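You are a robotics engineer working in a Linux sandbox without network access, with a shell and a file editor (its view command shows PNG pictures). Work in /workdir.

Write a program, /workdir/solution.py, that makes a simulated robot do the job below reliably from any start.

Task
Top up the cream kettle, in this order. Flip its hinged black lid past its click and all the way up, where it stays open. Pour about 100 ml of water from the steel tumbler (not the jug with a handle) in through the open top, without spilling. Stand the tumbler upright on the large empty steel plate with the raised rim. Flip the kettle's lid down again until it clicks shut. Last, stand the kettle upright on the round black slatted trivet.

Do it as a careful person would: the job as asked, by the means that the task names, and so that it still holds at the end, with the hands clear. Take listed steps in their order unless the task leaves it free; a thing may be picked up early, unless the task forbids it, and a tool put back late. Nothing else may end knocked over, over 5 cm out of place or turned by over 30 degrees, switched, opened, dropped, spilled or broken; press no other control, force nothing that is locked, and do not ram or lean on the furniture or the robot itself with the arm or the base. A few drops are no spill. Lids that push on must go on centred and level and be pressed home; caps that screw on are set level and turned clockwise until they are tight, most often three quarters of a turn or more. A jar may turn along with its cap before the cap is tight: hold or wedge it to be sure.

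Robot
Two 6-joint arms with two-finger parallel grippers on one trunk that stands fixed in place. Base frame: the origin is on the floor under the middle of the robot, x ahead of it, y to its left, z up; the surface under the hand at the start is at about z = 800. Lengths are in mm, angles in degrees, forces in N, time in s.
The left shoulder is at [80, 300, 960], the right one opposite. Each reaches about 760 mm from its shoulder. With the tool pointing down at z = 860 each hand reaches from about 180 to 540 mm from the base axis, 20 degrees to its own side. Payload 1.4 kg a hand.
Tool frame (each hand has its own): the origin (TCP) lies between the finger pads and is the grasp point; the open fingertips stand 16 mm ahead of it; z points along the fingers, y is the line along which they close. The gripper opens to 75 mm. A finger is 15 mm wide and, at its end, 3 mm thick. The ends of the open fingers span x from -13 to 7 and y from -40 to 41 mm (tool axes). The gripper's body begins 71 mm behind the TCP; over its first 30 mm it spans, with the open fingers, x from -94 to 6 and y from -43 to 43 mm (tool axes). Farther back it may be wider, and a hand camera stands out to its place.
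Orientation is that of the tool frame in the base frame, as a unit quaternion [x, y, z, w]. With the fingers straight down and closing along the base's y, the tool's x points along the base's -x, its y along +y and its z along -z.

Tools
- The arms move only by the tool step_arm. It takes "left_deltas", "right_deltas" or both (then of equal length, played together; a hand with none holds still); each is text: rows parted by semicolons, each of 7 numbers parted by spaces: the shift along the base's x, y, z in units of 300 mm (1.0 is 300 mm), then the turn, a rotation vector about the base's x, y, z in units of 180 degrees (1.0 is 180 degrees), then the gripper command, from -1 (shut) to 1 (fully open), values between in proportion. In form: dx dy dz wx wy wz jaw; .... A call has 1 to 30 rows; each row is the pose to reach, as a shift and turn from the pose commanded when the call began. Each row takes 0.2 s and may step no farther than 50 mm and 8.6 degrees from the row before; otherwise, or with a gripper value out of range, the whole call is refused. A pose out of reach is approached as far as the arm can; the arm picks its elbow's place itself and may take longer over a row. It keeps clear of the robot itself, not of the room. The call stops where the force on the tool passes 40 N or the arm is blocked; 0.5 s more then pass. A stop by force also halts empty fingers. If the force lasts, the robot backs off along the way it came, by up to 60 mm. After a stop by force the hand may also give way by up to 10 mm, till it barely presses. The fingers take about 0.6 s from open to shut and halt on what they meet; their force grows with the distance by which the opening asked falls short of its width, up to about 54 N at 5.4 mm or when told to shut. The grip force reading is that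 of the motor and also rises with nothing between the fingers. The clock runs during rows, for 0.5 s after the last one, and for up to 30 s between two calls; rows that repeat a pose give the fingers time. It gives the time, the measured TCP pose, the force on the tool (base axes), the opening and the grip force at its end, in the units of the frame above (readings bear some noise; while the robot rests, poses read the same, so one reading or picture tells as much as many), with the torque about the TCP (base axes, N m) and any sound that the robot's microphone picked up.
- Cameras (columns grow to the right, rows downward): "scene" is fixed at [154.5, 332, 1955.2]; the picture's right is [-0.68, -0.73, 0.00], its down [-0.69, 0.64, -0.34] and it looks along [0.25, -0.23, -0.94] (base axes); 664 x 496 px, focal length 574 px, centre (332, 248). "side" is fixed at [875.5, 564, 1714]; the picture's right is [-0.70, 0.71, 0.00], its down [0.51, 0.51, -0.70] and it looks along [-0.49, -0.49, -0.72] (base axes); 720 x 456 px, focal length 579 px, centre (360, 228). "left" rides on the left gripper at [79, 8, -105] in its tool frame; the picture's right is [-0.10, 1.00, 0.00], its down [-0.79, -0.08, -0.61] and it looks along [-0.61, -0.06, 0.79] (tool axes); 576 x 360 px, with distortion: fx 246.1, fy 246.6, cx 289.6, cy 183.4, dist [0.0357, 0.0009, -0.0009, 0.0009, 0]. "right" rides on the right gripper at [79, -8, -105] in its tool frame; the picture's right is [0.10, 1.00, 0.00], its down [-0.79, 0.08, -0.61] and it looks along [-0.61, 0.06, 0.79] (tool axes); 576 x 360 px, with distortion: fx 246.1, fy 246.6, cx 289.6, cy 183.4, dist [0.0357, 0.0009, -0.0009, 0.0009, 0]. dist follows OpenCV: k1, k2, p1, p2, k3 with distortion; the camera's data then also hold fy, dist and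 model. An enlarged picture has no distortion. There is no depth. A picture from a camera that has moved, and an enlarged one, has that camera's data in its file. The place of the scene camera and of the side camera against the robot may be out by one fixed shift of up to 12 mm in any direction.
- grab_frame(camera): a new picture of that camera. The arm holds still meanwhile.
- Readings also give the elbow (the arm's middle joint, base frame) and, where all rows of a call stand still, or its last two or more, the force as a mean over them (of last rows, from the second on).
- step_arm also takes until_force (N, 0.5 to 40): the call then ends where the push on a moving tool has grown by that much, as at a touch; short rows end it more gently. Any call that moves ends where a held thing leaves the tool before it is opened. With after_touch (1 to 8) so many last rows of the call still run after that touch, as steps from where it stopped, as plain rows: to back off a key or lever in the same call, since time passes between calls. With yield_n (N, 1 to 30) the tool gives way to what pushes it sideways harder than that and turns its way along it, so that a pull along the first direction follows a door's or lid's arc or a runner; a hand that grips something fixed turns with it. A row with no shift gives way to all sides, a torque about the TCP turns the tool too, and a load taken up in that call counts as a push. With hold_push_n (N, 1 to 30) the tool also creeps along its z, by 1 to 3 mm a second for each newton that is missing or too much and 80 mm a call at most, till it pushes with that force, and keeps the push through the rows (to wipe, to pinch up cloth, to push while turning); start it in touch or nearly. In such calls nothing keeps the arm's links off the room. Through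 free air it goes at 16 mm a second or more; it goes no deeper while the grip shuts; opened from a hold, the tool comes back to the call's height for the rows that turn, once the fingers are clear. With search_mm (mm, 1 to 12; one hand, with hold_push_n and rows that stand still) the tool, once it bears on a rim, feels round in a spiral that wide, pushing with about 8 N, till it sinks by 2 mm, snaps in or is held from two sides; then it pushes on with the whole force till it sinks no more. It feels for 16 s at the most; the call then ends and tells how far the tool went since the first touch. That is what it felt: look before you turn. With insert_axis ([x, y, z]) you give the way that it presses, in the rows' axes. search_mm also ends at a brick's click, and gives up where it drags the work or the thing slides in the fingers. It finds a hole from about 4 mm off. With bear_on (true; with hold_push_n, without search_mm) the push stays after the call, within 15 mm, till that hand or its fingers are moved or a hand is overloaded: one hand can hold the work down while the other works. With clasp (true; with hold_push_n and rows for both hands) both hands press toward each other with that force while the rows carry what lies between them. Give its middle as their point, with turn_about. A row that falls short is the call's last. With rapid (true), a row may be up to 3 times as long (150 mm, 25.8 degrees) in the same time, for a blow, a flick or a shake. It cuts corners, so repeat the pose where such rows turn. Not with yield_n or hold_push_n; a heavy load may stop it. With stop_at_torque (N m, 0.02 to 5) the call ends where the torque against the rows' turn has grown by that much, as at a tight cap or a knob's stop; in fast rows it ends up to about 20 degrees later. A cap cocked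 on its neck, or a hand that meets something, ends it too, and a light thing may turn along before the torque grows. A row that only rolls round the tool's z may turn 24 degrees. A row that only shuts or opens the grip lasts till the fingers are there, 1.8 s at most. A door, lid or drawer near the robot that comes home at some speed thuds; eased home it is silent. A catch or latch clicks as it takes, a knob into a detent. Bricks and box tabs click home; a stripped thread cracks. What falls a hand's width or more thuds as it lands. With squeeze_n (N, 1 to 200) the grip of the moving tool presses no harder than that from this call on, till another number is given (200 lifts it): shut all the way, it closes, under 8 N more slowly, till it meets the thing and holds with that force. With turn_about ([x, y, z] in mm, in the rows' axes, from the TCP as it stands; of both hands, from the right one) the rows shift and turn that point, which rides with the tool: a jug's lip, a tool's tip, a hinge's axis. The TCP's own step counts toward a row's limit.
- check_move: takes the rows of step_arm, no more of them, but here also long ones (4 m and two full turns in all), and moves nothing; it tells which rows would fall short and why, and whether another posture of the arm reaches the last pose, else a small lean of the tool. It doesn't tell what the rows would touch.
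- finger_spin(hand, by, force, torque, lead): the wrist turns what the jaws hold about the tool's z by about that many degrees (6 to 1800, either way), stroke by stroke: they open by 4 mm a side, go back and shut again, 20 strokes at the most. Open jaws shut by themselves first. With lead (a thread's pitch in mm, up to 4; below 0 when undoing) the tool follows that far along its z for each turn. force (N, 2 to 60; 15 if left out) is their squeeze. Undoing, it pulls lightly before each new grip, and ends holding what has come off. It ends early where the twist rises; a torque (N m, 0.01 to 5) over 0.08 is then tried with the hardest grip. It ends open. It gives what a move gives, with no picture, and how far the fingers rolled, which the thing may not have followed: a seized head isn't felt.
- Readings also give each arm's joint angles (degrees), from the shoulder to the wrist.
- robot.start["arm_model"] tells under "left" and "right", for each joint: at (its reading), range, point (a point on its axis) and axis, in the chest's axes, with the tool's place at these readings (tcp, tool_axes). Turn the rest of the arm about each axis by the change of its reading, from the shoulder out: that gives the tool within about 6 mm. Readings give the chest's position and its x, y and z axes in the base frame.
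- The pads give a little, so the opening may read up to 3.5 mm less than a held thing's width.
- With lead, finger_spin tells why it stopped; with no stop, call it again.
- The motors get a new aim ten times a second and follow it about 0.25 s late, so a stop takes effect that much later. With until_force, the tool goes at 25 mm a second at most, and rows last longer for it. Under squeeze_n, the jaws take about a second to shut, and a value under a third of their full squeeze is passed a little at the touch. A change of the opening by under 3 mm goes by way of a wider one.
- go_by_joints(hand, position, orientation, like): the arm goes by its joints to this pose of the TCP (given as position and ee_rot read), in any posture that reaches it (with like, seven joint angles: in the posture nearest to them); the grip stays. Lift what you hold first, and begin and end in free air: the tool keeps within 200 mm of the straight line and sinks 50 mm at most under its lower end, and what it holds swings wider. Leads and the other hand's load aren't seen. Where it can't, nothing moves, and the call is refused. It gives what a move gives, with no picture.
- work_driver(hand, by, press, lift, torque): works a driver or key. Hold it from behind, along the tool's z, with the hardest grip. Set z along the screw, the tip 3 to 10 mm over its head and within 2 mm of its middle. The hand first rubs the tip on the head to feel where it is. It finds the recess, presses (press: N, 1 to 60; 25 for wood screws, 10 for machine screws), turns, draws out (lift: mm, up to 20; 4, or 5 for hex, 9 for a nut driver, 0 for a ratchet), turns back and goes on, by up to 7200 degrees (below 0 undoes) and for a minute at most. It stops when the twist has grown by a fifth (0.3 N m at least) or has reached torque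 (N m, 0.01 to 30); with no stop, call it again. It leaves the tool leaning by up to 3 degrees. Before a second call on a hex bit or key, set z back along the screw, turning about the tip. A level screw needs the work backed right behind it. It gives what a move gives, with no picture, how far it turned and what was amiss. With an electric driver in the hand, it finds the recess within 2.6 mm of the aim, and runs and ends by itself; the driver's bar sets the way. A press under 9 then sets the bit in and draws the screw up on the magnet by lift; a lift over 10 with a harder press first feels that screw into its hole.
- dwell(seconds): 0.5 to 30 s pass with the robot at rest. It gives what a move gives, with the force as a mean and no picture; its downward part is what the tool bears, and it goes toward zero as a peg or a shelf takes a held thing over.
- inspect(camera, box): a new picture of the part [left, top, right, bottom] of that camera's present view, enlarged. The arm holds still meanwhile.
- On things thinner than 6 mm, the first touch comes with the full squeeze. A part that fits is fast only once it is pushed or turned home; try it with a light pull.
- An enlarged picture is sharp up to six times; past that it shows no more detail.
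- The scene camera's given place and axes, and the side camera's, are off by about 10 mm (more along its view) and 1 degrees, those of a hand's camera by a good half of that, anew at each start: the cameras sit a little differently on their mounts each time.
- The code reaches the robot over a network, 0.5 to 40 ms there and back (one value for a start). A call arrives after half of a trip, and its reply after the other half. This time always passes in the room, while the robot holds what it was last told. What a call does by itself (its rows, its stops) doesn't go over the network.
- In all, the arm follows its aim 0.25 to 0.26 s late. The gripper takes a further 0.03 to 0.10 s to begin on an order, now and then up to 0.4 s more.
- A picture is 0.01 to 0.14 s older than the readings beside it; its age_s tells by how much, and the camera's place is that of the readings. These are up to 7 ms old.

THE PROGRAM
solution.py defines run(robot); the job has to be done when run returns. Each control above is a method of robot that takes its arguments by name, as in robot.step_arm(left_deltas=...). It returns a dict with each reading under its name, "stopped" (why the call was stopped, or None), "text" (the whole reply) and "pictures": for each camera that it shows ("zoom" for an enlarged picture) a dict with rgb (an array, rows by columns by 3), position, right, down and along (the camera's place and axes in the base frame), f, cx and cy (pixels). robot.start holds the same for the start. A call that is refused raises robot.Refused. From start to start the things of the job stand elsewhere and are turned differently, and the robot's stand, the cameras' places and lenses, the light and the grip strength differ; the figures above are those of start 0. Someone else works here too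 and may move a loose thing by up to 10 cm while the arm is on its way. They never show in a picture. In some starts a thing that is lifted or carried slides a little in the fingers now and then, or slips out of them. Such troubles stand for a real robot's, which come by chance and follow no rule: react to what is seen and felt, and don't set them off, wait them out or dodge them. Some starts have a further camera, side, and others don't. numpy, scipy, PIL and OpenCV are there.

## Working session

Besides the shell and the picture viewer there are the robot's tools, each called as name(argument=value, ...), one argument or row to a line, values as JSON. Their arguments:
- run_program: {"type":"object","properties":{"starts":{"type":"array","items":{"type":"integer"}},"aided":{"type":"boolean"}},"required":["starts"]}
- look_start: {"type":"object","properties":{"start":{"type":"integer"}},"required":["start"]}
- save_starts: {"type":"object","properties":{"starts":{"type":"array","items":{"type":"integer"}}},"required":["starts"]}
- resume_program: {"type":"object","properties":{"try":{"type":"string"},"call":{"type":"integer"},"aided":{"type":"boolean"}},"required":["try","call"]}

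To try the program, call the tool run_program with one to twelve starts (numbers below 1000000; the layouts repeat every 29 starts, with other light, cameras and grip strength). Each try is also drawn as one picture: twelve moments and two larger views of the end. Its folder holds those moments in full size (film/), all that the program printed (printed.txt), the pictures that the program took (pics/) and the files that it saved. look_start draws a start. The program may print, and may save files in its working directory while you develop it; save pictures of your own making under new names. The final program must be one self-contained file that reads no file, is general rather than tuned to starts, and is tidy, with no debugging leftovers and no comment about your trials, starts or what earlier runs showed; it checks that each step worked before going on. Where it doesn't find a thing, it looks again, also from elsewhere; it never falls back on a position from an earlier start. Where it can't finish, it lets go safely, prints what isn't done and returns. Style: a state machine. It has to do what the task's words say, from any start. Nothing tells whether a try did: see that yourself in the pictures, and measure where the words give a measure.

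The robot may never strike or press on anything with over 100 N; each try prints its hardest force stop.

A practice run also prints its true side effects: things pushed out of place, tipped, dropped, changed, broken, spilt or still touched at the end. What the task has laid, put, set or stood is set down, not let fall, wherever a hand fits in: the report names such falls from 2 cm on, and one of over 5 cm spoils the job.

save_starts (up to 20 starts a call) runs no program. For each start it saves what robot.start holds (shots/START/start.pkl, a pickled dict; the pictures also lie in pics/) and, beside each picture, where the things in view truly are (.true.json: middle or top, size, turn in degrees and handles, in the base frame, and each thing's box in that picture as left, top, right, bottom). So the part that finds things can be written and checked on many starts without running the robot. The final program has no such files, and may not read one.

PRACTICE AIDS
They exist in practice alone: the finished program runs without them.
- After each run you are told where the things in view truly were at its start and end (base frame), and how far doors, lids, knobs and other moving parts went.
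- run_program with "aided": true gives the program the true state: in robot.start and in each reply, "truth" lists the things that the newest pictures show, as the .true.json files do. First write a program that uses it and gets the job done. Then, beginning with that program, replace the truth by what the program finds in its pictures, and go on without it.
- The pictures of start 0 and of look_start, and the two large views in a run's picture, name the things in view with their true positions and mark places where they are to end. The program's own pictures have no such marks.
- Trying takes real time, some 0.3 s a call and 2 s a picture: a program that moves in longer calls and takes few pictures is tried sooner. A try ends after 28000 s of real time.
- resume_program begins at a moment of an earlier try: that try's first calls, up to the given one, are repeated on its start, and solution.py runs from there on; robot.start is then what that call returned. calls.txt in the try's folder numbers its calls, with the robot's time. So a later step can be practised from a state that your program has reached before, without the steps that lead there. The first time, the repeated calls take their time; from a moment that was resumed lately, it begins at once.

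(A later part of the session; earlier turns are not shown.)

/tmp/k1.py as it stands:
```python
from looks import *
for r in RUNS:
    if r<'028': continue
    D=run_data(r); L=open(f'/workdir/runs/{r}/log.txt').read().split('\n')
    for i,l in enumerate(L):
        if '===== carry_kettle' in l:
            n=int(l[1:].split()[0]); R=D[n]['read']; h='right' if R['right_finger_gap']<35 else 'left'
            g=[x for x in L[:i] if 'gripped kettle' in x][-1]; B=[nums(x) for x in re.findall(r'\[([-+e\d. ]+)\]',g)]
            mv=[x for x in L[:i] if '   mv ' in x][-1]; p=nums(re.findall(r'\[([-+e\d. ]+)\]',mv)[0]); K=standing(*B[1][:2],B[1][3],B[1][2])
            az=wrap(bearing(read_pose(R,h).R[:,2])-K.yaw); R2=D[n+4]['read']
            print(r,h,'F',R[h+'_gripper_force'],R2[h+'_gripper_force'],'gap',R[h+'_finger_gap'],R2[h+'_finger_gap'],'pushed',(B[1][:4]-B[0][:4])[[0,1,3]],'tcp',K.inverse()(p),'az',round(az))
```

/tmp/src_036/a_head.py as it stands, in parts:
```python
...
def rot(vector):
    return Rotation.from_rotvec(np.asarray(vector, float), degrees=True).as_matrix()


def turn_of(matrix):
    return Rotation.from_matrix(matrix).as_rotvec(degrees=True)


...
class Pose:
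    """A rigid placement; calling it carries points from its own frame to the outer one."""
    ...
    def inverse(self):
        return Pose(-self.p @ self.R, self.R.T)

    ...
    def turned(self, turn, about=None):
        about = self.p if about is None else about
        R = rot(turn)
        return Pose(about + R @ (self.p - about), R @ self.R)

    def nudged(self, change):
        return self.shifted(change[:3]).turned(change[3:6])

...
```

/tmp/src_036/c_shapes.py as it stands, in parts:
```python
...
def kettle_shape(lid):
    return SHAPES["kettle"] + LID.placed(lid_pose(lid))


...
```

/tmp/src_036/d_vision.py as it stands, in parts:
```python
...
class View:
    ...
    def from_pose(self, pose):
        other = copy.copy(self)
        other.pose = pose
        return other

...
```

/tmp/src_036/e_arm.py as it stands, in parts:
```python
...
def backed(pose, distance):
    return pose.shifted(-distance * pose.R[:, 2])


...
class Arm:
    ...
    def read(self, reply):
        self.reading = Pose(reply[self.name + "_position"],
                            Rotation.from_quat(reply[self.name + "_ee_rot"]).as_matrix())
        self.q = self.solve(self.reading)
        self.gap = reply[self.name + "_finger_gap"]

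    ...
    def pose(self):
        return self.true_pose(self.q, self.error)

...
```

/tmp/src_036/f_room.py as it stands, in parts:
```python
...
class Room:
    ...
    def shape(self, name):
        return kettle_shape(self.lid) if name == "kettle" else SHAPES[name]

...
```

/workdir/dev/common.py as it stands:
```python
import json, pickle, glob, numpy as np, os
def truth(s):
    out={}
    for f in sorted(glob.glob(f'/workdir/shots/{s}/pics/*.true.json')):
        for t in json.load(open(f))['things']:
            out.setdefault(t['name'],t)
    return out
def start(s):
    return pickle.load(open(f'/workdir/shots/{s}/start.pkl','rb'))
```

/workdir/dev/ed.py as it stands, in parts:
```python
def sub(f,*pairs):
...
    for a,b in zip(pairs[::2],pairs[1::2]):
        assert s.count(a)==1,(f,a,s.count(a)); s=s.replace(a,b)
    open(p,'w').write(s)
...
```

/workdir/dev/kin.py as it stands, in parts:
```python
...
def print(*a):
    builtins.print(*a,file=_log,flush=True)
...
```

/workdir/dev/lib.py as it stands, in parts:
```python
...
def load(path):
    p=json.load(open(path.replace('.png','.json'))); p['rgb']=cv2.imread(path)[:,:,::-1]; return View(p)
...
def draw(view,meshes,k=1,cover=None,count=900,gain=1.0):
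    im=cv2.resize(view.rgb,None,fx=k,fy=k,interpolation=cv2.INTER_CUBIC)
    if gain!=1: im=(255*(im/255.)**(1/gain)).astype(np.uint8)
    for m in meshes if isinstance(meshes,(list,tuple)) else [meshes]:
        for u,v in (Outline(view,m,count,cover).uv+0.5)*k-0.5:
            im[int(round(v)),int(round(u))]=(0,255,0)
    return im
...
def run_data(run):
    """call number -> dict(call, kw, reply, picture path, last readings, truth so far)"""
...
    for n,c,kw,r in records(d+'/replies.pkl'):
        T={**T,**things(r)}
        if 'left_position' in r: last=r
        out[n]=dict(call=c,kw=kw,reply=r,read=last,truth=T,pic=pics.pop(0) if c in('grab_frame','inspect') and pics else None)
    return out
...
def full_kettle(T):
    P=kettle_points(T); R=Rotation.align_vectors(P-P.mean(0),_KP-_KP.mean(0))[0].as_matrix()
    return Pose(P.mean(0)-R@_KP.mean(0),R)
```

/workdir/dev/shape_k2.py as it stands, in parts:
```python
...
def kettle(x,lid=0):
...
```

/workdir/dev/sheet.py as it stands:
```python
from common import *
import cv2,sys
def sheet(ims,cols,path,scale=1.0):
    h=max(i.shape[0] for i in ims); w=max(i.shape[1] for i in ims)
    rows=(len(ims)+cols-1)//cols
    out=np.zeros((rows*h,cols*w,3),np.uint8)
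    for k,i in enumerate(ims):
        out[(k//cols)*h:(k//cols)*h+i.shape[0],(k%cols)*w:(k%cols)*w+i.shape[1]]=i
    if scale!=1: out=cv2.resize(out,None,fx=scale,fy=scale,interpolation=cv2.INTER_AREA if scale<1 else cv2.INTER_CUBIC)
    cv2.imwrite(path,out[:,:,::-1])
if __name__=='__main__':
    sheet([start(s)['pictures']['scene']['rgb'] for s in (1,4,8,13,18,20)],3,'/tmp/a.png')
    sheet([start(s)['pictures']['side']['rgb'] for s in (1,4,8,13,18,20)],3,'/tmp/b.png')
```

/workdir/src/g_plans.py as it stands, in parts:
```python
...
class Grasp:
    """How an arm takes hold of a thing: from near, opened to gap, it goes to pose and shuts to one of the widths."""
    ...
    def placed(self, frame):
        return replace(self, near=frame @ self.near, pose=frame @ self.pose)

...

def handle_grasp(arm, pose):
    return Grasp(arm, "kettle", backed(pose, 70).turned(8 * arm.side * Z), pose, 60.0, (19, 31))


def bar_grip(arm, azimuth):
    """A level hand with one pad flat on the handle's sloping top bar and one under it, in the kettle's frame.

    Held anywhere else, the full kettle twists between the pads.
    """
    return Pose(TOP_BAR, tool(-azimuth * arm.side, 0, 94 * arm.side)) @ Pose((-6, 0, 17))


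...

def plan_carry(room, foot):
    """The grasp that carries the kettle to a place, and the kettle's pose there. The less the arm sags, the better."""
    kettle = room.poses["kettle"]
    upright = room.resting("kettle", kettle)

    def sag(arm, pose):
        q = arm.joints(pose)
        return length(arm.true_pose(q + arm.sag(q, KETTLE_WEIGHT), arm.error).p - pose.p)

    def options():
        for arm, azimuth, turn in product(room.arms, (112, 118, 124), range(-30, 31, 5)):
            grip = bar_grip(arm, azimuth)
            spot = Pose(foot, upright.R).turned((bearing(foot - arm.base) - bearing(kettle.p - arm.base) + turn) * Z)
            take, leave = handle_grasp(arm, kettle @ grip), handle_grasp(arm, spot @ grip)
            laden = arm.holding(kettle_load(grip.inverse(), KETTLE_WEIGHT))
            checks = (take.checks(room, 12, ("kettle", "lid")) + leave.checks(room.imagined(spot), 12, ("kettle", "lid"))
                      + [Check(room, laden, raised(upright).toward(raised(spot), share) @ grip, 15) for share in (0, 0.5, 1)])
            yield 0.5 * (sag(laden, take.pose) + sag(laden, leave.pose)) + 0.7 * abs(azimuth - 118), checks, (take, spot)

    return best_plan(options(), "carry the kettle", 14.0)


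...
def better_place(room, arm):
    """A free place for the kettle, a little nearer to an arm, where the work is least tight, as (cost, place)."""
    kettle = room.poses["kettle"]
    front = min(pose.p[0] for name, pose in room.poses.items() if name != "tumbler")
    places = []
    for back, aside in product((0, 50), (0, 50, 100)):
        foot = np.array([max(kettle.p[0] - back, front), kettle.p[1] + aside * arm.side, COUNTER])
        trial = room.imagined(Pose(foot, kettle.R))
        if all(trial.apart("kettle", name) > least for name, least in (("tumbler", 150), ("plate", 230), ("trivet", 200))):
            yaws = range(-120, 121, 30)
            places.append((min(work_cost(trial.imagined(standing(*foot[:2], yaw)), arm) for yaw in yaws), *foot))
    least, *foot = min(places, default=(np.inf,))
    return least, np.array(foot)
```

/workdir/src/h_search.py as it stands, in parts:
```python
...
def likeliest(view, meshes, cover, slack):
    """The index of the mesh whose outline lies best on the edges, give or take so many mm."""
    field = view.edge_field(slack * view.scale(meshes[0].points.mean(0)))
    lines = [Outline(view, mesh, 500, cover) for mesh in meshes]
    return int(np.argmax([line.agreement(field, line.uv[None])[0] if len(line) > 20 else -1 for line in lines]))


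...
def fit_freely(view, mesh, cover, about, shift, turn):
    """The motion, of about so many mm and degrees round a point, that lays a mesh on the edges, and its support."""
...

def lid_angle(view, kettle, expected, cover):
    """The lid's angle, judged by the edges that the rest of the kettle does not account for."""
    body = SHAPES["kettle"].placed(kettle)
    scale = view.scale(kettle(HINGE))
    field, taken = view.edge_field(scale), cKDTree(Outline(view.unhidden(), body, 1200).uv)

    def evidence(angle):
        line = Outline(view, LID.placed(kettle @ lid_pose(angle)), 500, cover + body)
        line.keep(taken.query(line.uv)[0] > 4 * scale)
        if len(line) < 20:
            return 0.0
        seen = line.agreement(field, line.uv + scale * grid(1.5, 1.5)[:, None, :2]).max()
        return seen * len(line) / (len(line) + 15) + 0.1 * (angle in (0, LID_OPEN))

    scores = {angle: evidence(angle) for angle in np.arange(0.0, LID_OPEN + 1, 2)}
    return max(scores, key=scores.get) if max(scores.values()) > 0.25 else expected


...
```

```bash
cd /workdir/dev && cp /tmp/k1.py k1.py && ./py k1.py 2>&1 | cut -c1-170; cat lib.py; cat prelude.py | head -90
```

```text
028_start10 right F 57.4 57.5 gap 26.0 24.9 pushed [5.3 3.1 7. ] tcp [ 90.6  -6.7 179.1] az 118
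028_start17 right F 53.0 52.8 gap 25.8 24.2 pushed [4.  0.9 4.4] tcp [ 89.    2.6 179.3] az 114
028_start28 right F 54.5 54.5 gap 24.3 24.3 pushed [-1.  -2.4  0.8] tcp [ 86.1  11.2 179.6] az 118
028_start4 right F 56.0 55.8 gap 25.1 24.5 pushed [ 2.7 -2.3  2.5] tcp [ 86.2   9.9 178.4] az 117
028_start6 right F 55.0 54.9 gap 25.6 24.9 pushed [ 4.2 -1.8  3.4] tcp [ 87.2   5.4 179.2] az 116
035_start1 right F 52.6 53.0 gap 25.9 24.8 pushed [6.2 1.7 7.8] tcp [ 89.7  -8.1 178.7] az 115
035_start10 right F 57.3 56.8 gap 25.2 24.6 pushed [3.8 0.8 4.2] tcp [ 88.3  -0.5 179.8] az 121
035_start20 right F 58.9 58.7 gap 24.8 24.8 pushed [-2.2 -2.8  1.7] tcp [ 85.5   7.7 181.2] az 116
035_start27 right F 51.7 51.2 gap 24.8 24.4 pushed [ 2.1 -0.1  0.9] tcp [ 87.1   9.6 178.8] az 117
035_start5 right F 57.3 57.2 gap 26.7 24.4 pushed [ 3.9 -0.8  5.5] tcp [ 88.   -0.6 181.1] az 119
035_start8 right F 60.4 59.7 gap 24.8 23.6 pushed [ 2.7 -1.3  2.1] tcp [ 85.4   8.5 179.7] az 118
035_start8 right F 59.6 60.1 gap 24.8 24.8 pushed [-0.2 -6.   1.3] tcp [110.9  18.2 190.8] az 112
036_start60 right F 58.9 59.3 gap 25.2 24.6 pushed [ 1.5 -0.8  2.6] tcp [ 87.8   9.  179.6] az 117
036_start65 right F 52.5 52.6 gap 25.5 24.8 pushed [ 2.6 -1.2  3.6] tcp [ 87.5   6.  180. ] az 114
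036_start69 right F 55.3 55.3 gap 24.8 24.4 pushed [ 2.6 -1.7  2.6] tcp [ 87.3  10.2 179.6] az 117
036_start70 right F 55.4 55.2 gap 24.7 23.5 pushed [ 1.9 -1.9  1.9] tcp [ 86.7   9.3 180.1] az 118
036_start71 right F 58.7 58.8 gap 24.6 24.4 pushed [ 2.9 -1.6  2.6] tcp [ 87.1   7.7 179.2] az 118
036_start73 right F 50.5 50.3 gap 24.5 23.5 pushed [ 1.7 -0.8  2.1] tcp [ 87.6   8.8 180.2] az 118
036_start74 right F 56.4 56.0 gap 24.4 23.4 pushed [-1.8 -2.   1.2] tcp [ 85.9   9.  179.4] az 123
036_start76 right F 54.0 53.6 gap 25.6 24.8 pushed [2.6 0.6 2.5] tcp [ 87.7   7.  179.9] az 117
036_start77 right F 58.5 58.7 gap 24.9 24.5 pushed [ 3.5 -1.2  2.5] tcp [ 85.1   9.4 179.7] az 117
036_start79 right F 52.4 52.1 gap 25.0 24.6 pushed [2.7 0.  1.2] tcp [ 86.1  10.4 179.6] az 117
037_start61 right F 51.9 52.0 gap 25.1 24.6 pushed [ 2.6 -0.7  2.2] tcp [ 87.1   8.7 179.3] az 117
037_start80 right F 50.1 49.8 gap 25.1 27.7 pushed [4.8 2.  5.9] tcp [ 89.   -3.1 178.8] az 119
import glob as _g, json, sys, time, os, pickle
for _f in sorted(_g.glob('/workdir/src/[a-y]_*.py')):
    exec(compile(open(_f).read(),_f,'exec'))
from common import truth, start
from sheet import sheet
np.set_printoptions(precision=1,suppress=True,linewidth=170)
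def load(path):
    p=json.load(open(path.replace('.png','.json'))); p['rgb']=cv2.imread(path)[:,:,::-1]; return View(p)
def true_kettle(T):
    l=T['kettle lid']; k=T['kettle']
    P=[l['pivot'],k['handles'][0],k['centre']]; Q=[(60.7,0),(124.2,0),(30.2,0)]
    if abs(l['now'])<0.1: P+=[l['centre'],l['handles'][0]]; Q+=[(2.2,0),(-13.8,0)]
    yaw=np.degrees(np.arctan2(-l['axis'][0],l['axis'][1])); yaw+=0.5*wrap(k['yaw']-yaw)
    c=np.mean([np.array(p)-q[0]*heading(yaw) for p,q in zip(P,Q)],0)
    return standing(c[0],c[1],yaw,k['foot_top_z'][0])
def true_pose(T,n):
    if n=='kettle': return true_kettle(T)
    t=T[{'tumbler':'steel tumbler','plate':'rimmed steel plate'}.get(n,n)]
    return standing(*t['centre'][:2],t['yaw'],t['foot_top_z'][0])
def draw(view,meshes,k=1,cover=None,count=900,gain=1.0):
    im=cv2.resize(view.rgb,None,fx=k,fy=k,interpolation=cv2.INTER_CUBIC)
    if gain!=1: im=(255*(im/255.)**(1/gain)).astype(np.uint8)
    for m in meshes if isinstance(meshes,(list,tuple)) else [meshes]:
        for u,v in (Outline(view,m,count,cover).uv+0.5)*k-0.5:
            im[int(round(v)),int(round(u))]=(0,255,0)
    return im
def nudge(pose,x): return Pose(pose.p+x[:3],rot(x[3:6])@pose.R)
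def shift_align(view,mesh,px=150,blur=2.5):
    o=Outline(view,mesh,300); F=view.edge_field(blur)
    g=np.arange(-px,px+1,2.); D=np.stack(np.meshgrid(g,g),-1).reshape(-1,2)
    sc=o.agreement(F,o.uv[None]+D[:,None]); d=D[sc.argmax()]
    c=o.uv.mean(0); r=lambda uv: unit(view.pose.R@np.append((uv-view.centre)/view.f,1))
    return np.degrees(np.cross(r(c+d),r(c))),sc.max()
def data(s,tag=''): return [d for d in pickle.load(open(f'/workdir/runs/008_start{s}/data.pkl','rb')) if tag in d['tag']]
class Fake:
    def __init__(s,st): s.start=st
def note_move(*a): pass
def note(*a):
    if os.environ.get('V'): print(*a)
def note_fit(*a): pass
def note_pose(*a): pass
def records(path):
    out=[]; f=open(path,'rb')
    while True:
        try: out.append(pickle.load(f))
        except EOFError: return out
def things(r):
    t=r.get('truth') or []; return {x['name']:x for x in (t['things'] if isinstance(t,dict) else t)}
def run_data(run):
    """call number -> dict(call, kw, reply, picture path, last readings, truth so far)"""
    d=f'/workdir/runs/{run}'; d=d if os.path.isdir(d) else sorted(_g.glob(d+'*'))[-1]; pics=[p for p in sorted(_g.glob(d+'/pics/*.png')) if '/000_' not in p]; out={}; T={}; last=None
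    for n,c,kw,r in records(d+'/replies.pkl'):
        T={**T,**things(r)}
        if 'left_position' in r: last=r
        out[n]=dict(call=c,kw=kw,reply=r,read=last,truth=T,pic=pics.pop(0) if c in('grab_frame','inspect') and pics else None)
    return out
def read_pose(r,h): return Pose(r[h+'_position'],Rotation.from_quat(r[h+'_ee_rot']).as_matrix())
def kettle_points(T):
    l=T['kettle lid']; k=T['kettle']
    return np.array([l['pivot'],k['handles'][0],l['handles'][0],l['centre'],np.array(l['pivot'])+150*np.array(l['axis']),np.array(l['pivot'])-150*np.array(l['axis'])],float)
_KP=np.mean([true_kettle(truth(s)).inverse()(kettle_points(truth(s))) for s in range(12)],0)
def full_kettle(T):
    P=kettle_points(T); R=Rotation.align_vectors(P-P.mean(0),_KP-_KP.mean(0))[0].as_matrix()
    return Pose(P.mean(0)-R@_KP.mean(0),R)
import pickle as _pickle, time as _time
np.set_printoptions(precision=1, suppress=True, linewidth=200)
_LOG = open("log.txt", "w")
_STATE = dict(n=0, truth={}, time=0, rec=[])
_NAMES = {"tumbler": "steel tumbler", "plate": "rimmed steel plate"}
def note(*a):
    print(f"[{_STATE['n']} {_STATE['time']:.0f}s]", *[round(float(x), 2) if isinstance(x, (float, np.floating)) else x for x in a], file=_LOG, flush=True)
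def note_move(arm, r):
    extra = {k: v for k, v in r.items() if k.split('_', 1)[-1] not in ('position', 'ee_rot', 'force', 'mean force', 'torque', 'finger_gap', 'gripper_force', 'joint angles', 'elbow') and not k.startswith('chest') and 'joints allow' not in k and k not in ('text', 'truth', 'pictures', 'time') and v is not None}
    p = arm.pose
    note("   mv", arm.name[0], p.p, "e", p.p - arm.aim.p, turn_of(p.R @ arm.aim.R.T), "F", np.array(r[arm.name + "_force"]), "gap", arm.gap, "w", arm.load.weight if arm.load else "", *(["!!", extra] if extra else []))
    w = arm.load.weight if arm.load else 0
    _pickle.dump((arm.name, arm.solve(arm.command), arm.q, arm.joints(arm.aim), arm.lean, arm.sag(arm.q, 1.0) if arm.load else np.zeros(6), w), open("moves.pkl", "ab"))
def _true(name):
    T = _STATE["truth"]
    if _NAMES.get(name, name) not in T: return None
    t = T[_NAMES.get(name, name)]
    if name == "kettle" and "kettle lid" in T:
        l = T["kettle lid"]; yaw = t["yaw"]
        c = np.mean([np.array(p) - q * heading(yaw) for p, q in ((l["pivot"], 60.7), (t["handles"][0], 124.2), (t["centre"], 30.2))], 0)
        if abs(l["now"]) < 0.5 and l.get("handles"):
            K = np.array([[60.7, -0.1, 199.0], [124.2, -0.2, 113.0], [-13.9, -0.1, 222.0], [2.2, 0.5, 199.0], [60.6, 149.7, 199.0], [60.8, -149.9, 199.0]])
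            P = np.array([l['pivot'], t['handles'][0], l['handles'][0], l['centre'], np.array(l['pivot']) + 150 * np.array(l['axis']), np.array(l['pivot']) - 150 * np.array(l['axis'])], float)
            c = P.mean(0) - Rotation.align_vectors(P - P.mean(0), K - K.mean(0))[0].as_matrix() @ K.mean(0)
        return np.array([c[0], c[1], t["foot_top_z"][0], yaw, t["tilt"], l["now"]])
    return np.array([*t["centre"][:2], t["foot_top_z"][0], t["yaw"], t["tilt"]])
def note_pose(tag, name, pose, *a):
    note(tag, name, np.array([*pose.p, pose.yaw, pose.tilt]), *a, "TRUE", _true(name))
class _Robot:
    def __init__(s, r):
        s._r = r; s.start = r.start; s.Refused = r.Refused; s._keep("start", {}, r.start)
    def _keep(s, n, kw, r):
        if r.get("truth"):
            t = r["truth"]; _STATE["truth"].update({x["name"]: x for x in (t["things"] if isinstance(t, dict) else t)})
        _STATE["time"] = r.get("time", _STATE["time"])
        _pickle.dump((_STATE["n"], n, kw, {k: v for k, v in r.items() if k != "pictures"}), open("replies.pkl", "ab"))
    def __getattr__(s, n):
        def f(**kw):
            _STATE["n"] += 1; r = getattr(s._r, n)(**kw); s._keep(n, kw, r); return r
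        return f
def note_fit(tag, terms):
    for k, (v, m, c) in enumerate(terms):
        im = (255 * (v.rgb / 255.) ** 0.7).astype(np.uint8)
        for u, w in Outline(v, m, 1000, c).uv: im[int(round(w)), int(round(u))] = (0, 255, 0)
        cv2.imwrite(f"f{_STATE['n']:03d}_{tag}{k}.png", im[:, :, ::-1])
_run = run
def run(robot):
    t = _time.process_time()
    try: _run(_Robot(robot))
    finally: note("END cpu", _time.process_time() - t)
def note_shot(job, tag, arm):
    if not _STATE["truth"]: return
    cam = "side" if "side" in job.eyes.frames else "scene"
    v = job.eyes.picture(cam, job.eyes.frames[cam].pose, arm.pose.p + grid(110, 110))
    cv2.imwrite(f"f{_STATE['n']:03d}_shot_{tag}.png", (255 * (v.rgb / 255.) ** 0.7).astype(np.uint8)[:, :, ::-1])
```

```bash
cd /workdir && grep -n "===== take_kettle" runs/037_start80/log.txt; awk '/===== take_kettle/{f=1} f' runs/037_start80/log.txt | sed -E 's/ +/ /g' | cut -c1-230 | head -50
```

```text
190:[133 258s] ===== take_kettle
[133 258s] ===== take_kettle
[133 258s] plan carry the kettle right 121 margin 12 clear 26
[134 271s] mv r [ 581.6 -125. 981.5] e [ 0.9 -0.2 2.4] [ 0.5 -0.2 -0.6] F [-4.1 -1.4 1.3] gap 74.9 w 
[135 271s] measure kettle [564.3 10.7 800. -62.9 0. ] lid 0.0 sup 0.75 share 1.0 TRUE [564.1 10. 800. -63. 0. -0. ]
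[136 271s] turned [74.1] 0.79 [ 0.1 -0.3 -1.6]
[136 271s] sight right kettle [ 0.5 -2.7 -3.2] [74.1]
[137 275s] mv r [ 580.4 -124.6 976.1] e [-0.3 0.2 -3. ] [-0.3 0.4 0.3] F [-2.9 0.8 1. ] gap 60.0 w 
[138 276s] mv r [ 595.3 -106.7 980.5] e [ 1.1 -6.5 1.4] [ 0. -0.3 -0.9] F [-5.9 -3. 1.8] gap 60.0 w 
[139 278s] mv r [604.6 -74.4 979. ] e [-1.5 4.5 -0.1] [0.1 0.1 0.5] F [-4. -1.5 0.9] gap 60.0 w 
[140 279s] mv r [614.9 -63.4 980.3] e [0.4 0. 1.2] [-0.1 -0. 0.2] F [-4. -1.2 1.8] gap 60.0 w 
[140 279s] at kettle [564.4 10.9 800. -62.9 0. ] TRUE [569.2 12.9 800. -57. 0. -0. ]
[141 280s] mv r [615.1 -63.4 978.8] e [ 0.6 0.1 -0.2] [0.4 1. 0.2] F [-2.9 -1.5 1.9] gap 25.1 w 
[141 280s] gripped kettle [564.4 10.9 800. -62.9 0. ] TRUE [569.2 12.9 800. -57. 0. -0. ]
[142 280s] measure kettle [569. 13.3 800. -56.8 0. ] lid 0.0 sup 0.76 share 0.98 TRUE [569.2 12.9 800. -57. 0. -0. ]
[142 280s] ===== carry_kettle
[143 280s] measure trivet [ 530.4 -210.1 800. 90. 0. ] lid 0.0 sup 0.88 share 0.13 TRUE [ 530. -210. 800. -90. 0.]
[143 280s] miss [ -41.1 -218.3 18. ]
[144 283s] mv r [615.5 -64.6 979.7] e [ 1. -1.1 0.6] [0.8 1.5 0. ] F [ 2.9 1.2 -0.8] gap 25.1 w 0.0
[145 285s] mv r [615.9 -64.6 981.8] e [ 0.8 -1.2 3. ] [ 0.9 0.8 -0.2] F [-0.2 -0.1 -3.6] gap 24.7 w 5.0
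[146 292s] mv r [ 569.2 -291.9 1048.1] e [ 4.9 -5.2 51.3] [ 0.2 -6.5 -1.7] F [-0.7 0.3 9.4] gap 27.7 w 3.0
[146 292s] hop kettle [ 555.8 -208.7 866.8 -65.6 6.5] gap 27.7 TRUE [ 561.1 -267.7 815. -63. 24. -0. ]
[147 292s] lean 2.17 0.05
[147 292s] measure kettle [ 533.6 -199.7 818.2 -71.5 2.2] lid 0.0 sup 0.39 share 0.98 TRUE [ 561.1 -267.7 815. -63. 24. -0. ]
[148 292s] candidate kettle 0.33
[149 292s] lean 3.78 0.08
[149 292s] measure kettle [711.2 195.2 800.5 98.8 3.8] lid 0.0 sup 0.4 share 0.87 TRUE [ 560.7 -266.9 815. -63. 24. -0. ]
[149 292s] candidate kettle 0.33
[150 292s] lean 2.33 0.07
[150 292s] measure kettle [ 533.9 -199.6 818.2 -71.3 2.3] lid 0.0 sup 0.42 share 0.98 TRUE [ 560.6 -267. 815. -63. 24. -0. ]
[150 292s] candidate kettle 0.21
[151 292s] lean 3.99 0.02
[151 292s] measure kettle [506. 400.4 800. -36.9 0. ] lid 0.0 sup 0.33 share 0.99 TRUE [ 560.6 -267. 815. -63. 24. -0. ]
[151 292s] TROUBLE the kettle does not show
[151 292s] ===== recover
[152 314s] mv r [ 571.4 -294.4 1048.8] e [ 7.1 -7.7 51.9] [ 1.4 -5.4 -2.8] F [-1.1 0.6 0. ] gap 27.4 w 3.0
[153 315s] mv r [ 572.8 -300.6 1024.7] e [ 3.5 -8.7 -23.4] [ 2.5 6.5 -1.6] F [ 1.4 -1. -0.9] gap 60.8 w 
[154 316s] mv r [ 554.2 -313.9 1016. ] e [-0.9 8.4 -7.8] [-0.4 0.1 0.9] F [ 5.4 0.2 -6.7] gap 60.8 w 
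[155 318s] mv r [ 525.9 -349.3 1016.2] e [-2.7 5.5 -6.2] [1.1 1.8 2. ] F [ 4.8 0.7 -7.8] gap 60.8 w 
[155 318s] let go kettle [ 527.8 -205. 818. -63.7 0. ] TRUE [ 524.8 -260.8 818. -88. 0. -0. ]
[155 318s] ===== assess
[156 324s] mv r [ 244.9 -305.8 1116. ] e [-0.1 -5.8 36. ] [-9. 1.6 3.2] F [-0.3 -1.4 -2.5] gap 60.4 w 
[157 324s] lean 1.4 0.02
[157 324s] measure kettle [ 534. -191.8 818. -62. 0. ] lid 0.0 sup 0.16 share 1.0 TRUE [ 444.5 -271.6 782. -135. 12. -0. ]
[158 324s] candidate kettle 0.33
[159 324s] lean 3.99 0.05
[159 324s] measure kettle [710.5 197.2 800.5 62.9 4. ] lid 0.0 sup 0.42 share 0.8 TRUE [ 444.5 -271.6 782. -135. 12. -0. ]
[159 324s] candidate kettle 0.24
[160 324s] lean 2.39 0.01
[160 324s] measure kettle [ 480.8 -178.2 818. -74.9 0. ] lid 0.0 sup 0.26 share 1.0 TRUE [ 444.5 -271.6 782. -135. 12. -0. ]
[160 324s] candidate kettle 0.23
```

```bash
cd /workdir/dev && ls; cat cover.py; cat ed.py; cat ../src/a_head.py | sed -n 1,117p
```

```text
again.py
build.sh
common.py
cover.py
ed.py
exp.sh
fingers.pkl
hand_err.pkl
hand_err.py
k1.py
kfit.py
kin.py
kp.py
lg
lib.py
loads.py
looks.py
prelude.py
py
replay.py
shape.pkl
shape_all.py
shape_f.py
shape_k.py
shape_k2.py
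shape_stand.py
sheet.py
show.py
t_search.py
view.py
vis0.py
from lib import *
def setup(s):
    rng=np.random.default_rng(s)
    st=start(s%29); T=truth(s%29); arms=[Arm(Fake(st),n) for n in('left','right')]
    for a in arms: a.q=a.solve(a.park)
    room=Room(arms); room.poses={n:true_pose(T,n) for n in SHAPES}
    if s>=29: room.poses['kettle']=standing(*room.poses['kettle'].p[:2],rng.uniform(-180,180))
    return room,arms
if __name__=='__main__':
  for s in map(int,sys.argv[1:]):
    room,arms=setup(s); K=room.poses['kettle']; t0=time.time()
    print(s,K.p[:2],' '.join('%d:%.0f'%(y,work_cost(room,standing(*K.p[:2],y),arms[0])) for y in range(-160,80,15)).replace('inf','-'),'%.0fs'%(time.time()-t0))
def sub(f,*pairs):
    p='/workdir/src/'+f.removesuffix('.py')+'.py'; s=open(p).read()
    for a,b in zip(pairs[::2],pairs[1::2]):
        assert s.count(a)==1,(f,a,s.count(a)); s=s.replace(a,b)
    open(p,'w').write(s)
def cut(f,a,b,new):
    p='/workdir/src/'+f.removesuffix('.py')+'.py'; s=open(p).read(); i=s.index(a); j=s.index(b,i+1) if b else len(s)
    open(p,'w').write(s[:i]+new+s[j:])
"""Top up the kettle: open its lid, pour from the tumbler, put the tumbler on the plate,
shut the lid and stand the kettle on the trivet.

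Things are found by fitting the outlines of their shapes to edges in the pictures. Moves are
planned on the arm's joints against those shapes. Lengths are in mm, angles in degrees.
"""
import copy
from dataclasses import dataclass, replace
from itertools import product

import cv2
import numpy as np
from scipy import ndimage
from scipy.optimize import least_squares
from scipy.spatial import cKDTree
from scipy.spatial.transform import Rotation

X, Y, Z = np.eye(3)
COUNTER = 800.0


class Trouble(Exception):
    """A step did not work out."""


class Moved(Trouble):
    """A thing is no longer where it was seen."""


class OutOfReach(Trouble):
    """No arm has room for a step as things stand."""


# ---------------------------------------------------------------- geometry

def rot(vector):
    return Rotation.from_rotvec(np.asarray(vector, float), degrees=True).as_matrix()


def turn_of(matrix):
    return Rotation.from_matrix(matrix).as_rotvec(degrees=True)


def heading(angle):
    return np.array([np.cos(np.radians(angle)), np.sin(np.radians(angle)), 0.0])


def bearing(vector):
    return np.degrees(np.arctan2(vector[1], vector[0]))


def wrap(angle):
    return (angle + 180.0) % 360.0 - 180.0


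def length(vector):
    return np.linalg.norm(vector, axis=-1)


def unit(vector):
    return vector / np.maximum(length(vector), 1e-9)[..., None]


class Pose:
    """A rigid placement; calling it carries points from its own frame to the outer one."""

    def __init__(self, p=(0.0, 0.0, 0.0), R=np.eye(3)):
        self.p, self.R = np.array(p, float), R

    def __call__(self, points):
        return np.asarray(points, float) @ self.R.T + self.p

    def __matmul__(self, other):
        return Pose(self(other.p), self.R @ other.R)

    def inverse(self):
        return Pose(-self.p @ self.R, self.R.T)

    def shifted(self, shift):
        return Pose(self.p + shift, self.R)

    def turned(self, turn, about=None):
        about = self.p if about is None else about
        R = rot(turn)
        return Pose(about + R @ (self.p - about), R @ self.R)

    def nudged(self, change):
        return self.shifted(change[:3]).turned(change[3:6])

    def toward(self, other, share):
        return Pose(self.p + share * (other.p - self.p),
                    rot(share * turn_of(other.R @ self.R.T)) @ self.R)

    @property
    def yaw(self):
        return bearing(self.R[:, 0])

    @property
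    def tilt(self):
        return np.degrees(np.arccos(np.clip(self.R[2, 2], -1.0, 1.0)))


def standing(x, y, yaw=0.0, z=COUNTER):
    return Pose((x, y, z), rot(yaw * Z))


def slid(pose, change):
    """A standing pose after a shift along x and y and a turn about z."""
    return pose.shifted((change[0], change[1], 0.0)).turned(change[2] * Z)


def grid(half, step):
    """Level shifts that fill a square."""
    ticks = np.arange(-half, half + step / 2, step)
    return np.array([(x, y, 0.0) for x in ticks for y in ticks])
```

```bash
cd /workdir/dev && cat > /tmp/e1.py <<'EOF'
from ed import *
sub('g_plans','''def handle_grasp(arm, pose):
    return Grasp(arm, "kettle", backed(pose, 70).turned(8 * arm.side * Z), pose, 60.0, (19, 31))
''','''def handle_grasp(arm, pose):
    """The lower finger is a wedge that fills the handle's loop, so it goes in along its middle line."""
    return Grasp(arm, "kettle", (pose @ Pose((-22, 0, -66))).turned(4 * arm.side * Z), pose, 60.0, (19, 33))
''','''Pose((-6, 0, 17))''','''Pose((-9, 0, 17))''',
'''def plan_carry(room, foot):''','''def nose_dip(kettle):
    return np.degrees(np.arcsin(max(kettle.R[2, 0], 0.0)))


def dipped(kettle, angle):
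    """The kettle tipped toward its spout, about the front of its base."""
    return kettle.turned(-angle * kettle.R[:, 1], kettle(-72 * X))


def plan_carry(room, foot):''',
'''product((0, 50), (0, 50, 100))''','''product((0, 40, 80), (0, 40, 80))''','''("tumbler", 150)''','''("tumbler", 135)''')
sub('h_search','''def lid_angle(view''','''def fit_swivelled(view, shape, pose, pivot, cover):
    """The pose of a kettle whose spout may have sunk about a pivot on its handle, and its support."""
    ways = [pose.turned(-angle * pose.R[:, 1], pivot) for angle in range(0, 37, 3)]
    way = ways[likeliest(view, [shape.placed(way) for way in ways], cover, 5)]
    motion, support = fit_freely(view, shape.placed(way), cover, pivot, 5.0, 3.0)
    return motion @ way, support


def lid_angle(view''')
EOF
./py /tmp/e1.py
cat > /tmp/t1.py <<'EOF'
from lib import *
import re
D=run_data('037_start80')
L=open('/workdir/runs/037_start80/log.txt').read()
print([l for l in L.split('\n') if 'survey' in l or 'offsets' in l])
x=np.array([float(v) for v in re.findall(r'survey \[([^\]]*)\]',L)[0].split()])
st=start(80%29)
for n in (147,150):
    v=load(D[n]['pic']); 
    g=load('/workdir/runs/037_start80/pics/000_scene.png').pose
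    v=v.from_pose(g.nudged(x))
    K=full_kettle(D[n]['truth']); print('true',K.p,K.yaw,K.tilt,nose_dip(K))
    pivot=np.array([569.2,-291.9,1048.1]); print('pivot in K',K.inverse()(pivot))
    held=Pose((555.8,-208.7,866.8),rot((0.2,-6.5,-1.7))@rot(-63.7*Z))
    t=time.time(); p,s=fit_swivelled(v,kettle_shape(0),held,pivot,None); print(p.p,p.yaw,p.tilt,nose_dip(p),s,time.time()-t, 'rel',turn_of(held.R.T@K.R))
    cv2.imwrite('/tmp/a.png',draw(v,kettle_shape(0).placed(p),gain=1.4)[:,:,::-1])
EOF
./py /tmp/t1.py; grep -n "def from_pose" -A12 ../src/d_vision.py; grep -n "^def search" -A28 ../src/d_vision.py
```

```text
['[0 0s] ===== survey', '[15 14s] survey [ -7.4  -0.7 -13.4   0.6   0.4  -0.5] [82.5 69.6 94.3 89.5 92.6]', '[23 42s] offsets left [  0.    0.3  -1.1  -5.1  -1.3  -0.6 -23.7  -0.4  -0.4] rest [0.3 0.7 0.6 0.7 1.6 1.4]', '[31 61s] offsets right [-0.9  1.4 -0.8  2.3 -0.5 -0.2  2.9  1.6  0.8] rest [0.2 0.2 0.4 1.6 0.6 2.2]']
true [ 561.1 -267.8  848.8] -63.20367601723068 24.26869053333192 24.261196917159108
pivot in K [104.9  -5.5 171.3]
[ 560.4 -266.4  847. ] -63.20421655896763 23.94400705065736 23.938497204261097 0.9422769689392357 0.8129346370697021 rel [ -6.  -21.5   3.3]
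true [ 560.6 -267.   848.4] -63.66761428061168 23.857196335373793 23.850828066157213
pivot in K [104.6  -5.  172. ]
[ 560.4 -266.   847.5] -63.282787799774965 23.782464006762837 23.776195858264476 0.937781738068267 0.785158634185791 rel [ -6.  -21.1   2.8]
22:    def from_pose(self, pose):
23-        other = copy.copy(self)
24-        other.pose = pose
25-        return other
26-
27-    def unhidden(self):
28-        other = copy.copy(self)
29-        other.balls = self.balls[:0]
30-        return other
31-
32-    def depth(self, points):
33-        return (points - self.pose.p) @ self.pose.R[:, 2]
34-
197:def search(view, mesh, cover, about, spread):
198-    """The shift and the turn about a point that best lay a mesh on the edges: the best tries breed ever nearer ones."""
199-    line, dice, best = Outline(view, mesh, 1000, cover), np.random.default_rng(0), np.zeros((1, 6))
200-    for share in 0.7 ** np.arange(8 if len(line) > 20 else 0):
201-        tries = dice.choice(best, 1500) + share * dice.normal(size=(1500, 6)) * spread
202-        points = (line.points - about) @ rot(-tries[:, 3:]) + about + tries[:, None, :3]
203-        scores = line.agreement(view.edge_field(max(2.5 * share * view.scale(about), 0.9)), view.project(points))
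204-        best = tries[np.argsort(-scores)[:40]]
205-    return best[0]
206-
207-
208-def aim_error(view, mesh, cover, pixels):
209-    """The turn of a camera that best slides an outline onto the edges in its picture."""
210-    line = Outline(view, mesh, 500, cover)
211-    if len(line) < 20:
212-        return np.zeros(3)
213-    shifts = grid(pixels, pixels / 24)[:, :2]
214-    best = shifts[line.agreement(view.edge_field(max(pixels / 24, 1.0)), line.uv + shifts[:, None]).argmax()]
215-    seen, expected = (unit(view.pose.R @ np.append((line.uv.mean(0) + shift - view.centre) / view.f, 1))
216-                      for shift in (best, 0))
217-    return np.degrees(np.cross(seen, expected))
218-
219-
```

```bash
cd /workdir && grep -H "offsets" runs/03[567]*/log.txt | sed -E 's/runs\///; s/\/log.txt:\[[^]]*\] offsets//; s/ +/ /g' | awk '{print}' | cut -c1-110 | head -44; dev/lg 037_start80 "mount|camera|sight" 120
```

```text
035_start1 left [ 1.3 1.8 -1.4 3.3 1.7 1.2 1.7 -0.4 0.6] rest [0.3 0.6 0.4 0.8 1.6 1.6]
035_start1 right [-1.1 1.5 -1.2 2.4 -1.9 0.3 2.2 0.8 0.7] rest [0.2 0.8 1.2 4.2 3.3 5.3]
035_start10 left [ 1.6 1. -0.9 2.9 2.4 -0. 0.9 -0.2 0.3] rest [0.7 0.3 0.6 0.9 0.9 1.4]
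035_start10 right [-0. 0.2 -0.2 0.7 1. 0.5 1. 1.4 0.3] rest [0.4 0.4 1.4 2.2 1.4 1.8]
035_start20 left [-0.7 1.6 -1.8 2.1 -3.3 0.6 0.5 -0.3 0.4] rest [0.3 0.1 0.5 0.9 1.9 0.9]
035_start20 right [-0.1 -0.5 -0.2 -1.3 -1.2 -2.6 -2.2 0.2 -0.1] rest [0.2 1.5 1. 0.5 1.8 3.9]
035_start27 left [ 0.7 0.2 -0.3 -0.1 1.5 -0.4 -1.4 0.2 -0. ] rest [0.3 0.6 1. 1. 1.7 2.4]
035_start27 right [-0.3 0. -0.5 -0.5 -1.1 -3.6 -3.8 0.5 -0.1] rest [0.5 1. 0.9 1.5 2.6 5.4]
035_start5 left [ 1. 1.2 -0.9 2.6 0.5 0.8 1. -0.8 0.4] rest [0.3 0.6 0.2 0.9 1.6 1.7]
035_start5 right [ 0.3 -1. -0.3 -2.2 0.2 3.4 -0.4 -1.4 0.1] rest [0.6 0.8 0.9 7.2 0.9 5.6]
035_start8 left [-0.5 -0.5 -0.1 -1.3 -0. -2.5 -3.2 1. -0.3] rest [0.4 0.6 0.3 1.4 2.3 7.1]
035_start8 right [-0.4 1. -0.9 2. 0.6 2.2 0.9 -0.1 0.2] rest [0.5 0.6 0.2 3.1 2.2 4.2]
036_start60 left [ 1. 0.7 0.5 4.4 0.1 1.5 13.6 -1.7 0.5] rest [0.2 0.4 0.3 0.9 0.9 2. ]
036_start60 right [ 0.1 0.4 -1. -1.8 0.7 -1.2 -10.5 0.3 -0.3] rest [0.2 0.7 0.3 1.1 0.8 2.8]
036_start61 left [ 0.9 0.1 -0.2 -0.2 0.8 -1.3 -2.8 -0.4 -0.1] rest [0.6 0.5 0.5 0.9 2.1 1.7]
036_start61 right [ 0.4 0.2 -0.3 0.3 1.3 -3. 0.7 1.4 0.4] rest [0.2 0.2 0.3 1.9 0.8 1.4]
036_start65 left [ 0.5 0.1 0.4 0.9 0.2 2.5 2.7 -0.1 0.1] rest [1.1 0.7 0.6 0.8 2.7 3.1]
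036_start65 right [-0.6 -0.1 -0.3 -0.9 -0.7 -3.4 -5.8 0.9 0. ] rest [0.2 0.4 0.6 1. 1. 3.8]
036_start69 left [ 0.2 0.8 -0.7 1.4 -0.3 2. 1.2 0. 0.5] rest [0.2 0.4 0.4 0.5 0.3 0.5]
036_start69 right [ -0.7 0.4 -0.6 -2.3 -0.4 2.4 -13.1 0.4 -0.4] rest [0.5 0.2 0.8 1.3 1.5 2. ]
036_start70 left [ 0.2 0.7 -0.5 0.7 -1. 0.7 -0.7 -0.8 0.3] rest [0.2 0.2 0.3 0.5 0.6 0.3]
036_start70 right [-1. -0.3 0.9 1.7 0.5 -0.8 7.7 4.5 0.4] rest [1.2 0.3 0.1 1.2 1.2 5.7]
036_start71 left [ 1.5 1. -0. 2.3 1.4 1.4 2. -0.8 0.4] rest [0.4 0.3 0.3 1.3 1.3 1.1]
036_start71 right [-0.8 0.7 0.5 3.2 1. -1.5 8.9 3.5 0.4] rest [0.2 1.5 0.3 1.8 1.2 2.4]
036_start73 left [-0.7 -1. 1.3 -1.5 -1.3 5. -2.1 -0.5 -1. ] rest [1.8 3.3 0.5 1.2 2.6 7.7]
036_start73 right [-0.5 -0. 0.4 0.6 0.9 -1.5 0.6 2.8 -0.2] rest [0.6 0.3 0.6 2.7 1.5 2.6]
036_start74 left [-0.2 0.1 -0.1 0.1 -1.4 1. -1.6 -0.1 -0. ] rest [0.5 0.6 0.8 1.1 0.7 1.3]
036_start74 right [-0.4 -0.6 0.4 -0.5 -0.6 2.5 -1.4 0.3 -0.1] rest [0.2 0.3 0.2 1.2 1.3 0.5]
036_start76 left [ 1.3 0.5 0.1 2.1 0.8 0.4 4.1 -2.5 0.6] rest [0.2 0.2 0.1 0.9 1. 1.9]
036_start76 right [-0.2 0.1 -0.1 0.7 0.8 -0.2 1.1 2.1 0.2] rest [0.3 0.3 0.2 0.8 0.4 1.5]
036_start77 left [ 1.2 -0.6 1.3 2.8 0.7 -0.4 9.7 0.2 0.1] rest [1. 1.5 0.2 1.3 0.5 1.9]
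036_start77 right [ 0.6 -1.2 0.1 -1.2 0.9 1.6 -3.5 1. -0. ] rest [0.5 0.4 0.6 1.7 1.9 1. ]
036_start79 left [ 0. 0.1 -0.4 -2.1 0.1 -2.3 -10.2 1. -0.4] rest [0.2 0.2 0.4 0.8 1.2 2.6]
036_start79 right [-0.8 0.1 -0.2 -0.6 -0.8 2. -5.5 -0.6 -0.1] rest [0.3 0.2 0.5 0.7 0.7 1.6]
036_start80 left [ -0. 0.2 -1.1 -5. -1.3 -0.6 -23.2 -0.3 -0.4] rest [0.2 0.7 0.7 0.5 1.8 1.6]
036_start80 right [-1. 1.4 -0.9 2.3 -0.6 -0.4 2. 1.7 0.9] rest [0.3 0.3 0.6 1.1 1. 0.9]
037_start61 left [ 0.7 -0. -0.1 -0.5 0.6 -1.5 -4.5 0.2 -0.2] rest [0.6 0.3 0.5 1.1 2. 1.5]
037_start61 right [ 0.3 0.1 -0.2 0.3 1.2 -3. 0.8 1.5 0.2] rest [0.4 0.2 0.5 1.1 0.4 1.4]
037_start80 left [ 0. 0.3 -1.1 -5.1 -1.3 -0.6 -23.7 -0.4 -0.4] rest [0.3 0.7 0.6 0.7 1.6 1.4]
037_start80 right [-0.9 1.4 -0.8 2.3 -0.5 -0.2 2.9 1.6 0.8] rest [0.2 0.2 0.4 1.6 0.6 2.2]
## 037_start80
[6 10s] mount [ 9.3 7.3 -7. -0. -0.1 -0.1] [93.2 94.4]
[10 14s] mount [-4.5 6.5 6.8 -0.1 0. 0. ] [95.8 93.6]
[17 30s] camera left [-59.9 -74.7 42.8] [76.9]
[19 35s] camera left [-9.2 -4.8 8.6] [71.6]
[21 39s] camera left [ 30.3 71.4 -15.4] [70.6]
[25 49s] camera right [ 29.2 -46.4 -18.5] [62.7]
[27 53s] camera right [ 7.2 -3.9 -4.8] [75.8]
[29 57s] camera right [-24.7 32.4 11.3] [68.6]
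[38 98s] sight right kettle [-0.9 -1. -0.7] [81.2]
[59 142s] sight left tumbler [3.7 1.5 0. ] [86.9]
[97 199s] sight right kettle [ 0.8 -2.5 -1.7] [80.]
[117 238s] sight left kettle [2.7 0.7 3.9] [81.1]
[136 271s] sight right kettle [ 0.5 -2.7 -3.2] [74.1]
```

```bash
cd /workdir && for d in runs/03[567]*; do echo -n "$(basename $d) "; grep "offsets right" $d/log.txt | sed -E 's/.*offsets right//; s/rest.*//; s/ +/ /g' | tr -d '\n'; awk '/===== take_kettle/{f=1} f' $d/log.txt | grep -m1 -B1 " sight " | sed -E 's/^\[[^]]*\]//; s/ +/ /g' | tr -d '\n'; echo; done | cut -c1-190
```

```text
035_start1  [-1.1 1.5 -1.2 2.4 -1.9 0.3 2.2 0.8 0.7]  measure kettle [620.9 -82.8 800. -70. 0. ] lid 0.0 sup 0.83 share 1.0 TRUE [621.3 -83.2 800. -70. 0. -0. ] sight right kettle [ 0.6 -3. 
035_start10  [-0. 0.2 -0.2 0.7 1. 0.5 1. 1.4 0.3]  measure kettle [624.1 -37.5 800. -61.4 0. ] lid 0.0 sup 0.84 share 1.0 TRUE [624. -37.6 800. -62. 0. -0. ] sight right kettle [ 2.7 -1.7 -0
035_start20  [-0.1 -0.5 -0.2 -1.3 -1.2 -2.6 -2.2 0.2 -0.1]  measure kettle [ 561.4 -146.1 800. -143.6 0. ] lid 0.0 sup 0.89 share 1.0 TRUE [ 560.3 -147.6 800. -144. 0. -0. ] sight right kett
035_start27  [-0.3 0. -0.5 -0.5 -1.1 -3.6 -3.8 0.5 -0.1]  measure kettle [529. -92.9 800. -47.9 0. ] lid 0.0 sup 0.81 share 1.0 TRUE [530.5 -92. 800. -48. 0. -0. ] sight right kettle [ 3.4 -
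035_start5  [ 0.3 -1. -0.3 -2.2 0.2 3.4 -0.4 -1.4 0.1]  measure kettle [ 551. -139.7 800. -76.4 0. ] lid 0.0 sup 0.86 share 0.96 TRUE [ 550.6 -141.2 800. -76. 0. -0. ] sight right kettle [16
035_start8  [-0.4 1. -0.9 2. 0.6 2.2 0.9 -0.1 0.2]  measure kettle [507.4 -92.9 800. -47. 0. ] lid 0.0 sup 0.8 share 0.96 TRUE [508. -93.3 800. -47. 0. -0. ] sight right kettle [ 0.5 -5.3 -3
036_start60  [ 0.1 0.4 -1. -1.8 0.7 -1.2 -10.5 0.3 -0.3]  turned [75.2] 0.8 [-0.3 0.4 0.1] sight right kettle [ 6.1 -1.2 -2.8] [75.2]
036_start61  [ 0.4 0.2 -0.3 0.3 1.3 -3. 0.7 1.4 0.4] 
036_start65  [-0.6 -0.1 -0.3 -0.9 -0.7 -3.4 -5.8 0.9 0. ]  turned [74.8] 0.77 [-0.4 -0.2 0.6] sight right kettle [ 3. -4.4 0.1] [74.8]
036_start69  [ -0.7 0.4 -0.6 -2.3 -0.4 2.4 -13.1 0.4 -0.4]  turned [76.6] 0.78 [0.1 0.2 0.3] sight right kettle [ 5.7 -2. -4.2] [76.6]
036_start70  [-1. -0.3 0.9 1.7 0.5 -0.8 7.7 4.5 0.4]  turned [65.2] 0.82 [-0.3 -0.6 -1.2] sight right kettle [-0.7 -6.7 -0.2] [72.]
036_start71  [-0.8 0.7 0.5 3.2 1. -1.5 8.9 3.5 0.4]  turned [52.] 0.78 [-0.9 -0.9 -0.2] sight right kettle [-5.6 -7.1 -0.9] [68.]
036_start73  [-0.5 -0. 0.4 0.6 0.9 -1.5 0.6 2.8 -0.2]  turned [73.5] 0.76 [ 0.4 -1.1 -0.4] sight right kettle [ 0.1 -3.9 -1.2] [73.5]
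036_start74  [-0.4 -0.6 0.4 -0.5 -0.6 2.5 -1.4 0.3 -0.1]  turned [78.3] 0.77 [0.2 0.1 0.1] sight right kettle [3.6 1.2 0.6] [78.3]
036_start76  [-0.2 0.1 -0.1 0.7 0.8 -0.2 1.1 2.1 0.2]  turned [81.3] 0.82 [-0.1 0. -0.3] sight right kettle [ 4.3 -0.9 -1.3] [81.3]
036_start77  [ 0.6 -1.2 0.1 -1.2 0.9 1.6 -3.5 1. -0. ]  turned [70.4] 0.69 [-0.4 -0. -0.3] sight right kettle [7.3 3.7 4.8] [70.4]
036_start79  [-0.8 0.1 -0.2 -0.6 -0.8 2. -5.5 -0.6 -0.1]  turned [83.2] 0.83 [ 0.1 -0. 0.3] sight right kettle [ 3.1 -2.9 -2.1] [83.2]
036_start80  [-1. 1.4 -0.9 2.3 -0.6 -0.4 2. 1.7 0.9] 
037_start61  [ 0.3 0.1 -0.2 0.3 1.2 -3. 0.8 1.5 0.2]  turned [75.7] 0.76 [-0.6 0.3 0.3] sight right kettle [ 3.9 -1.6 0. ] [75.7]
037_start80  [-0.9 1.4 -0.8 2.3 -0.5 -0.2 2.9 1.6 0.8]  turned [74.1] 0.79 [ 0.1 -0.3 -1.6] sight right kettle [ 0.5 -2.7 -3.2] [74.1]
```

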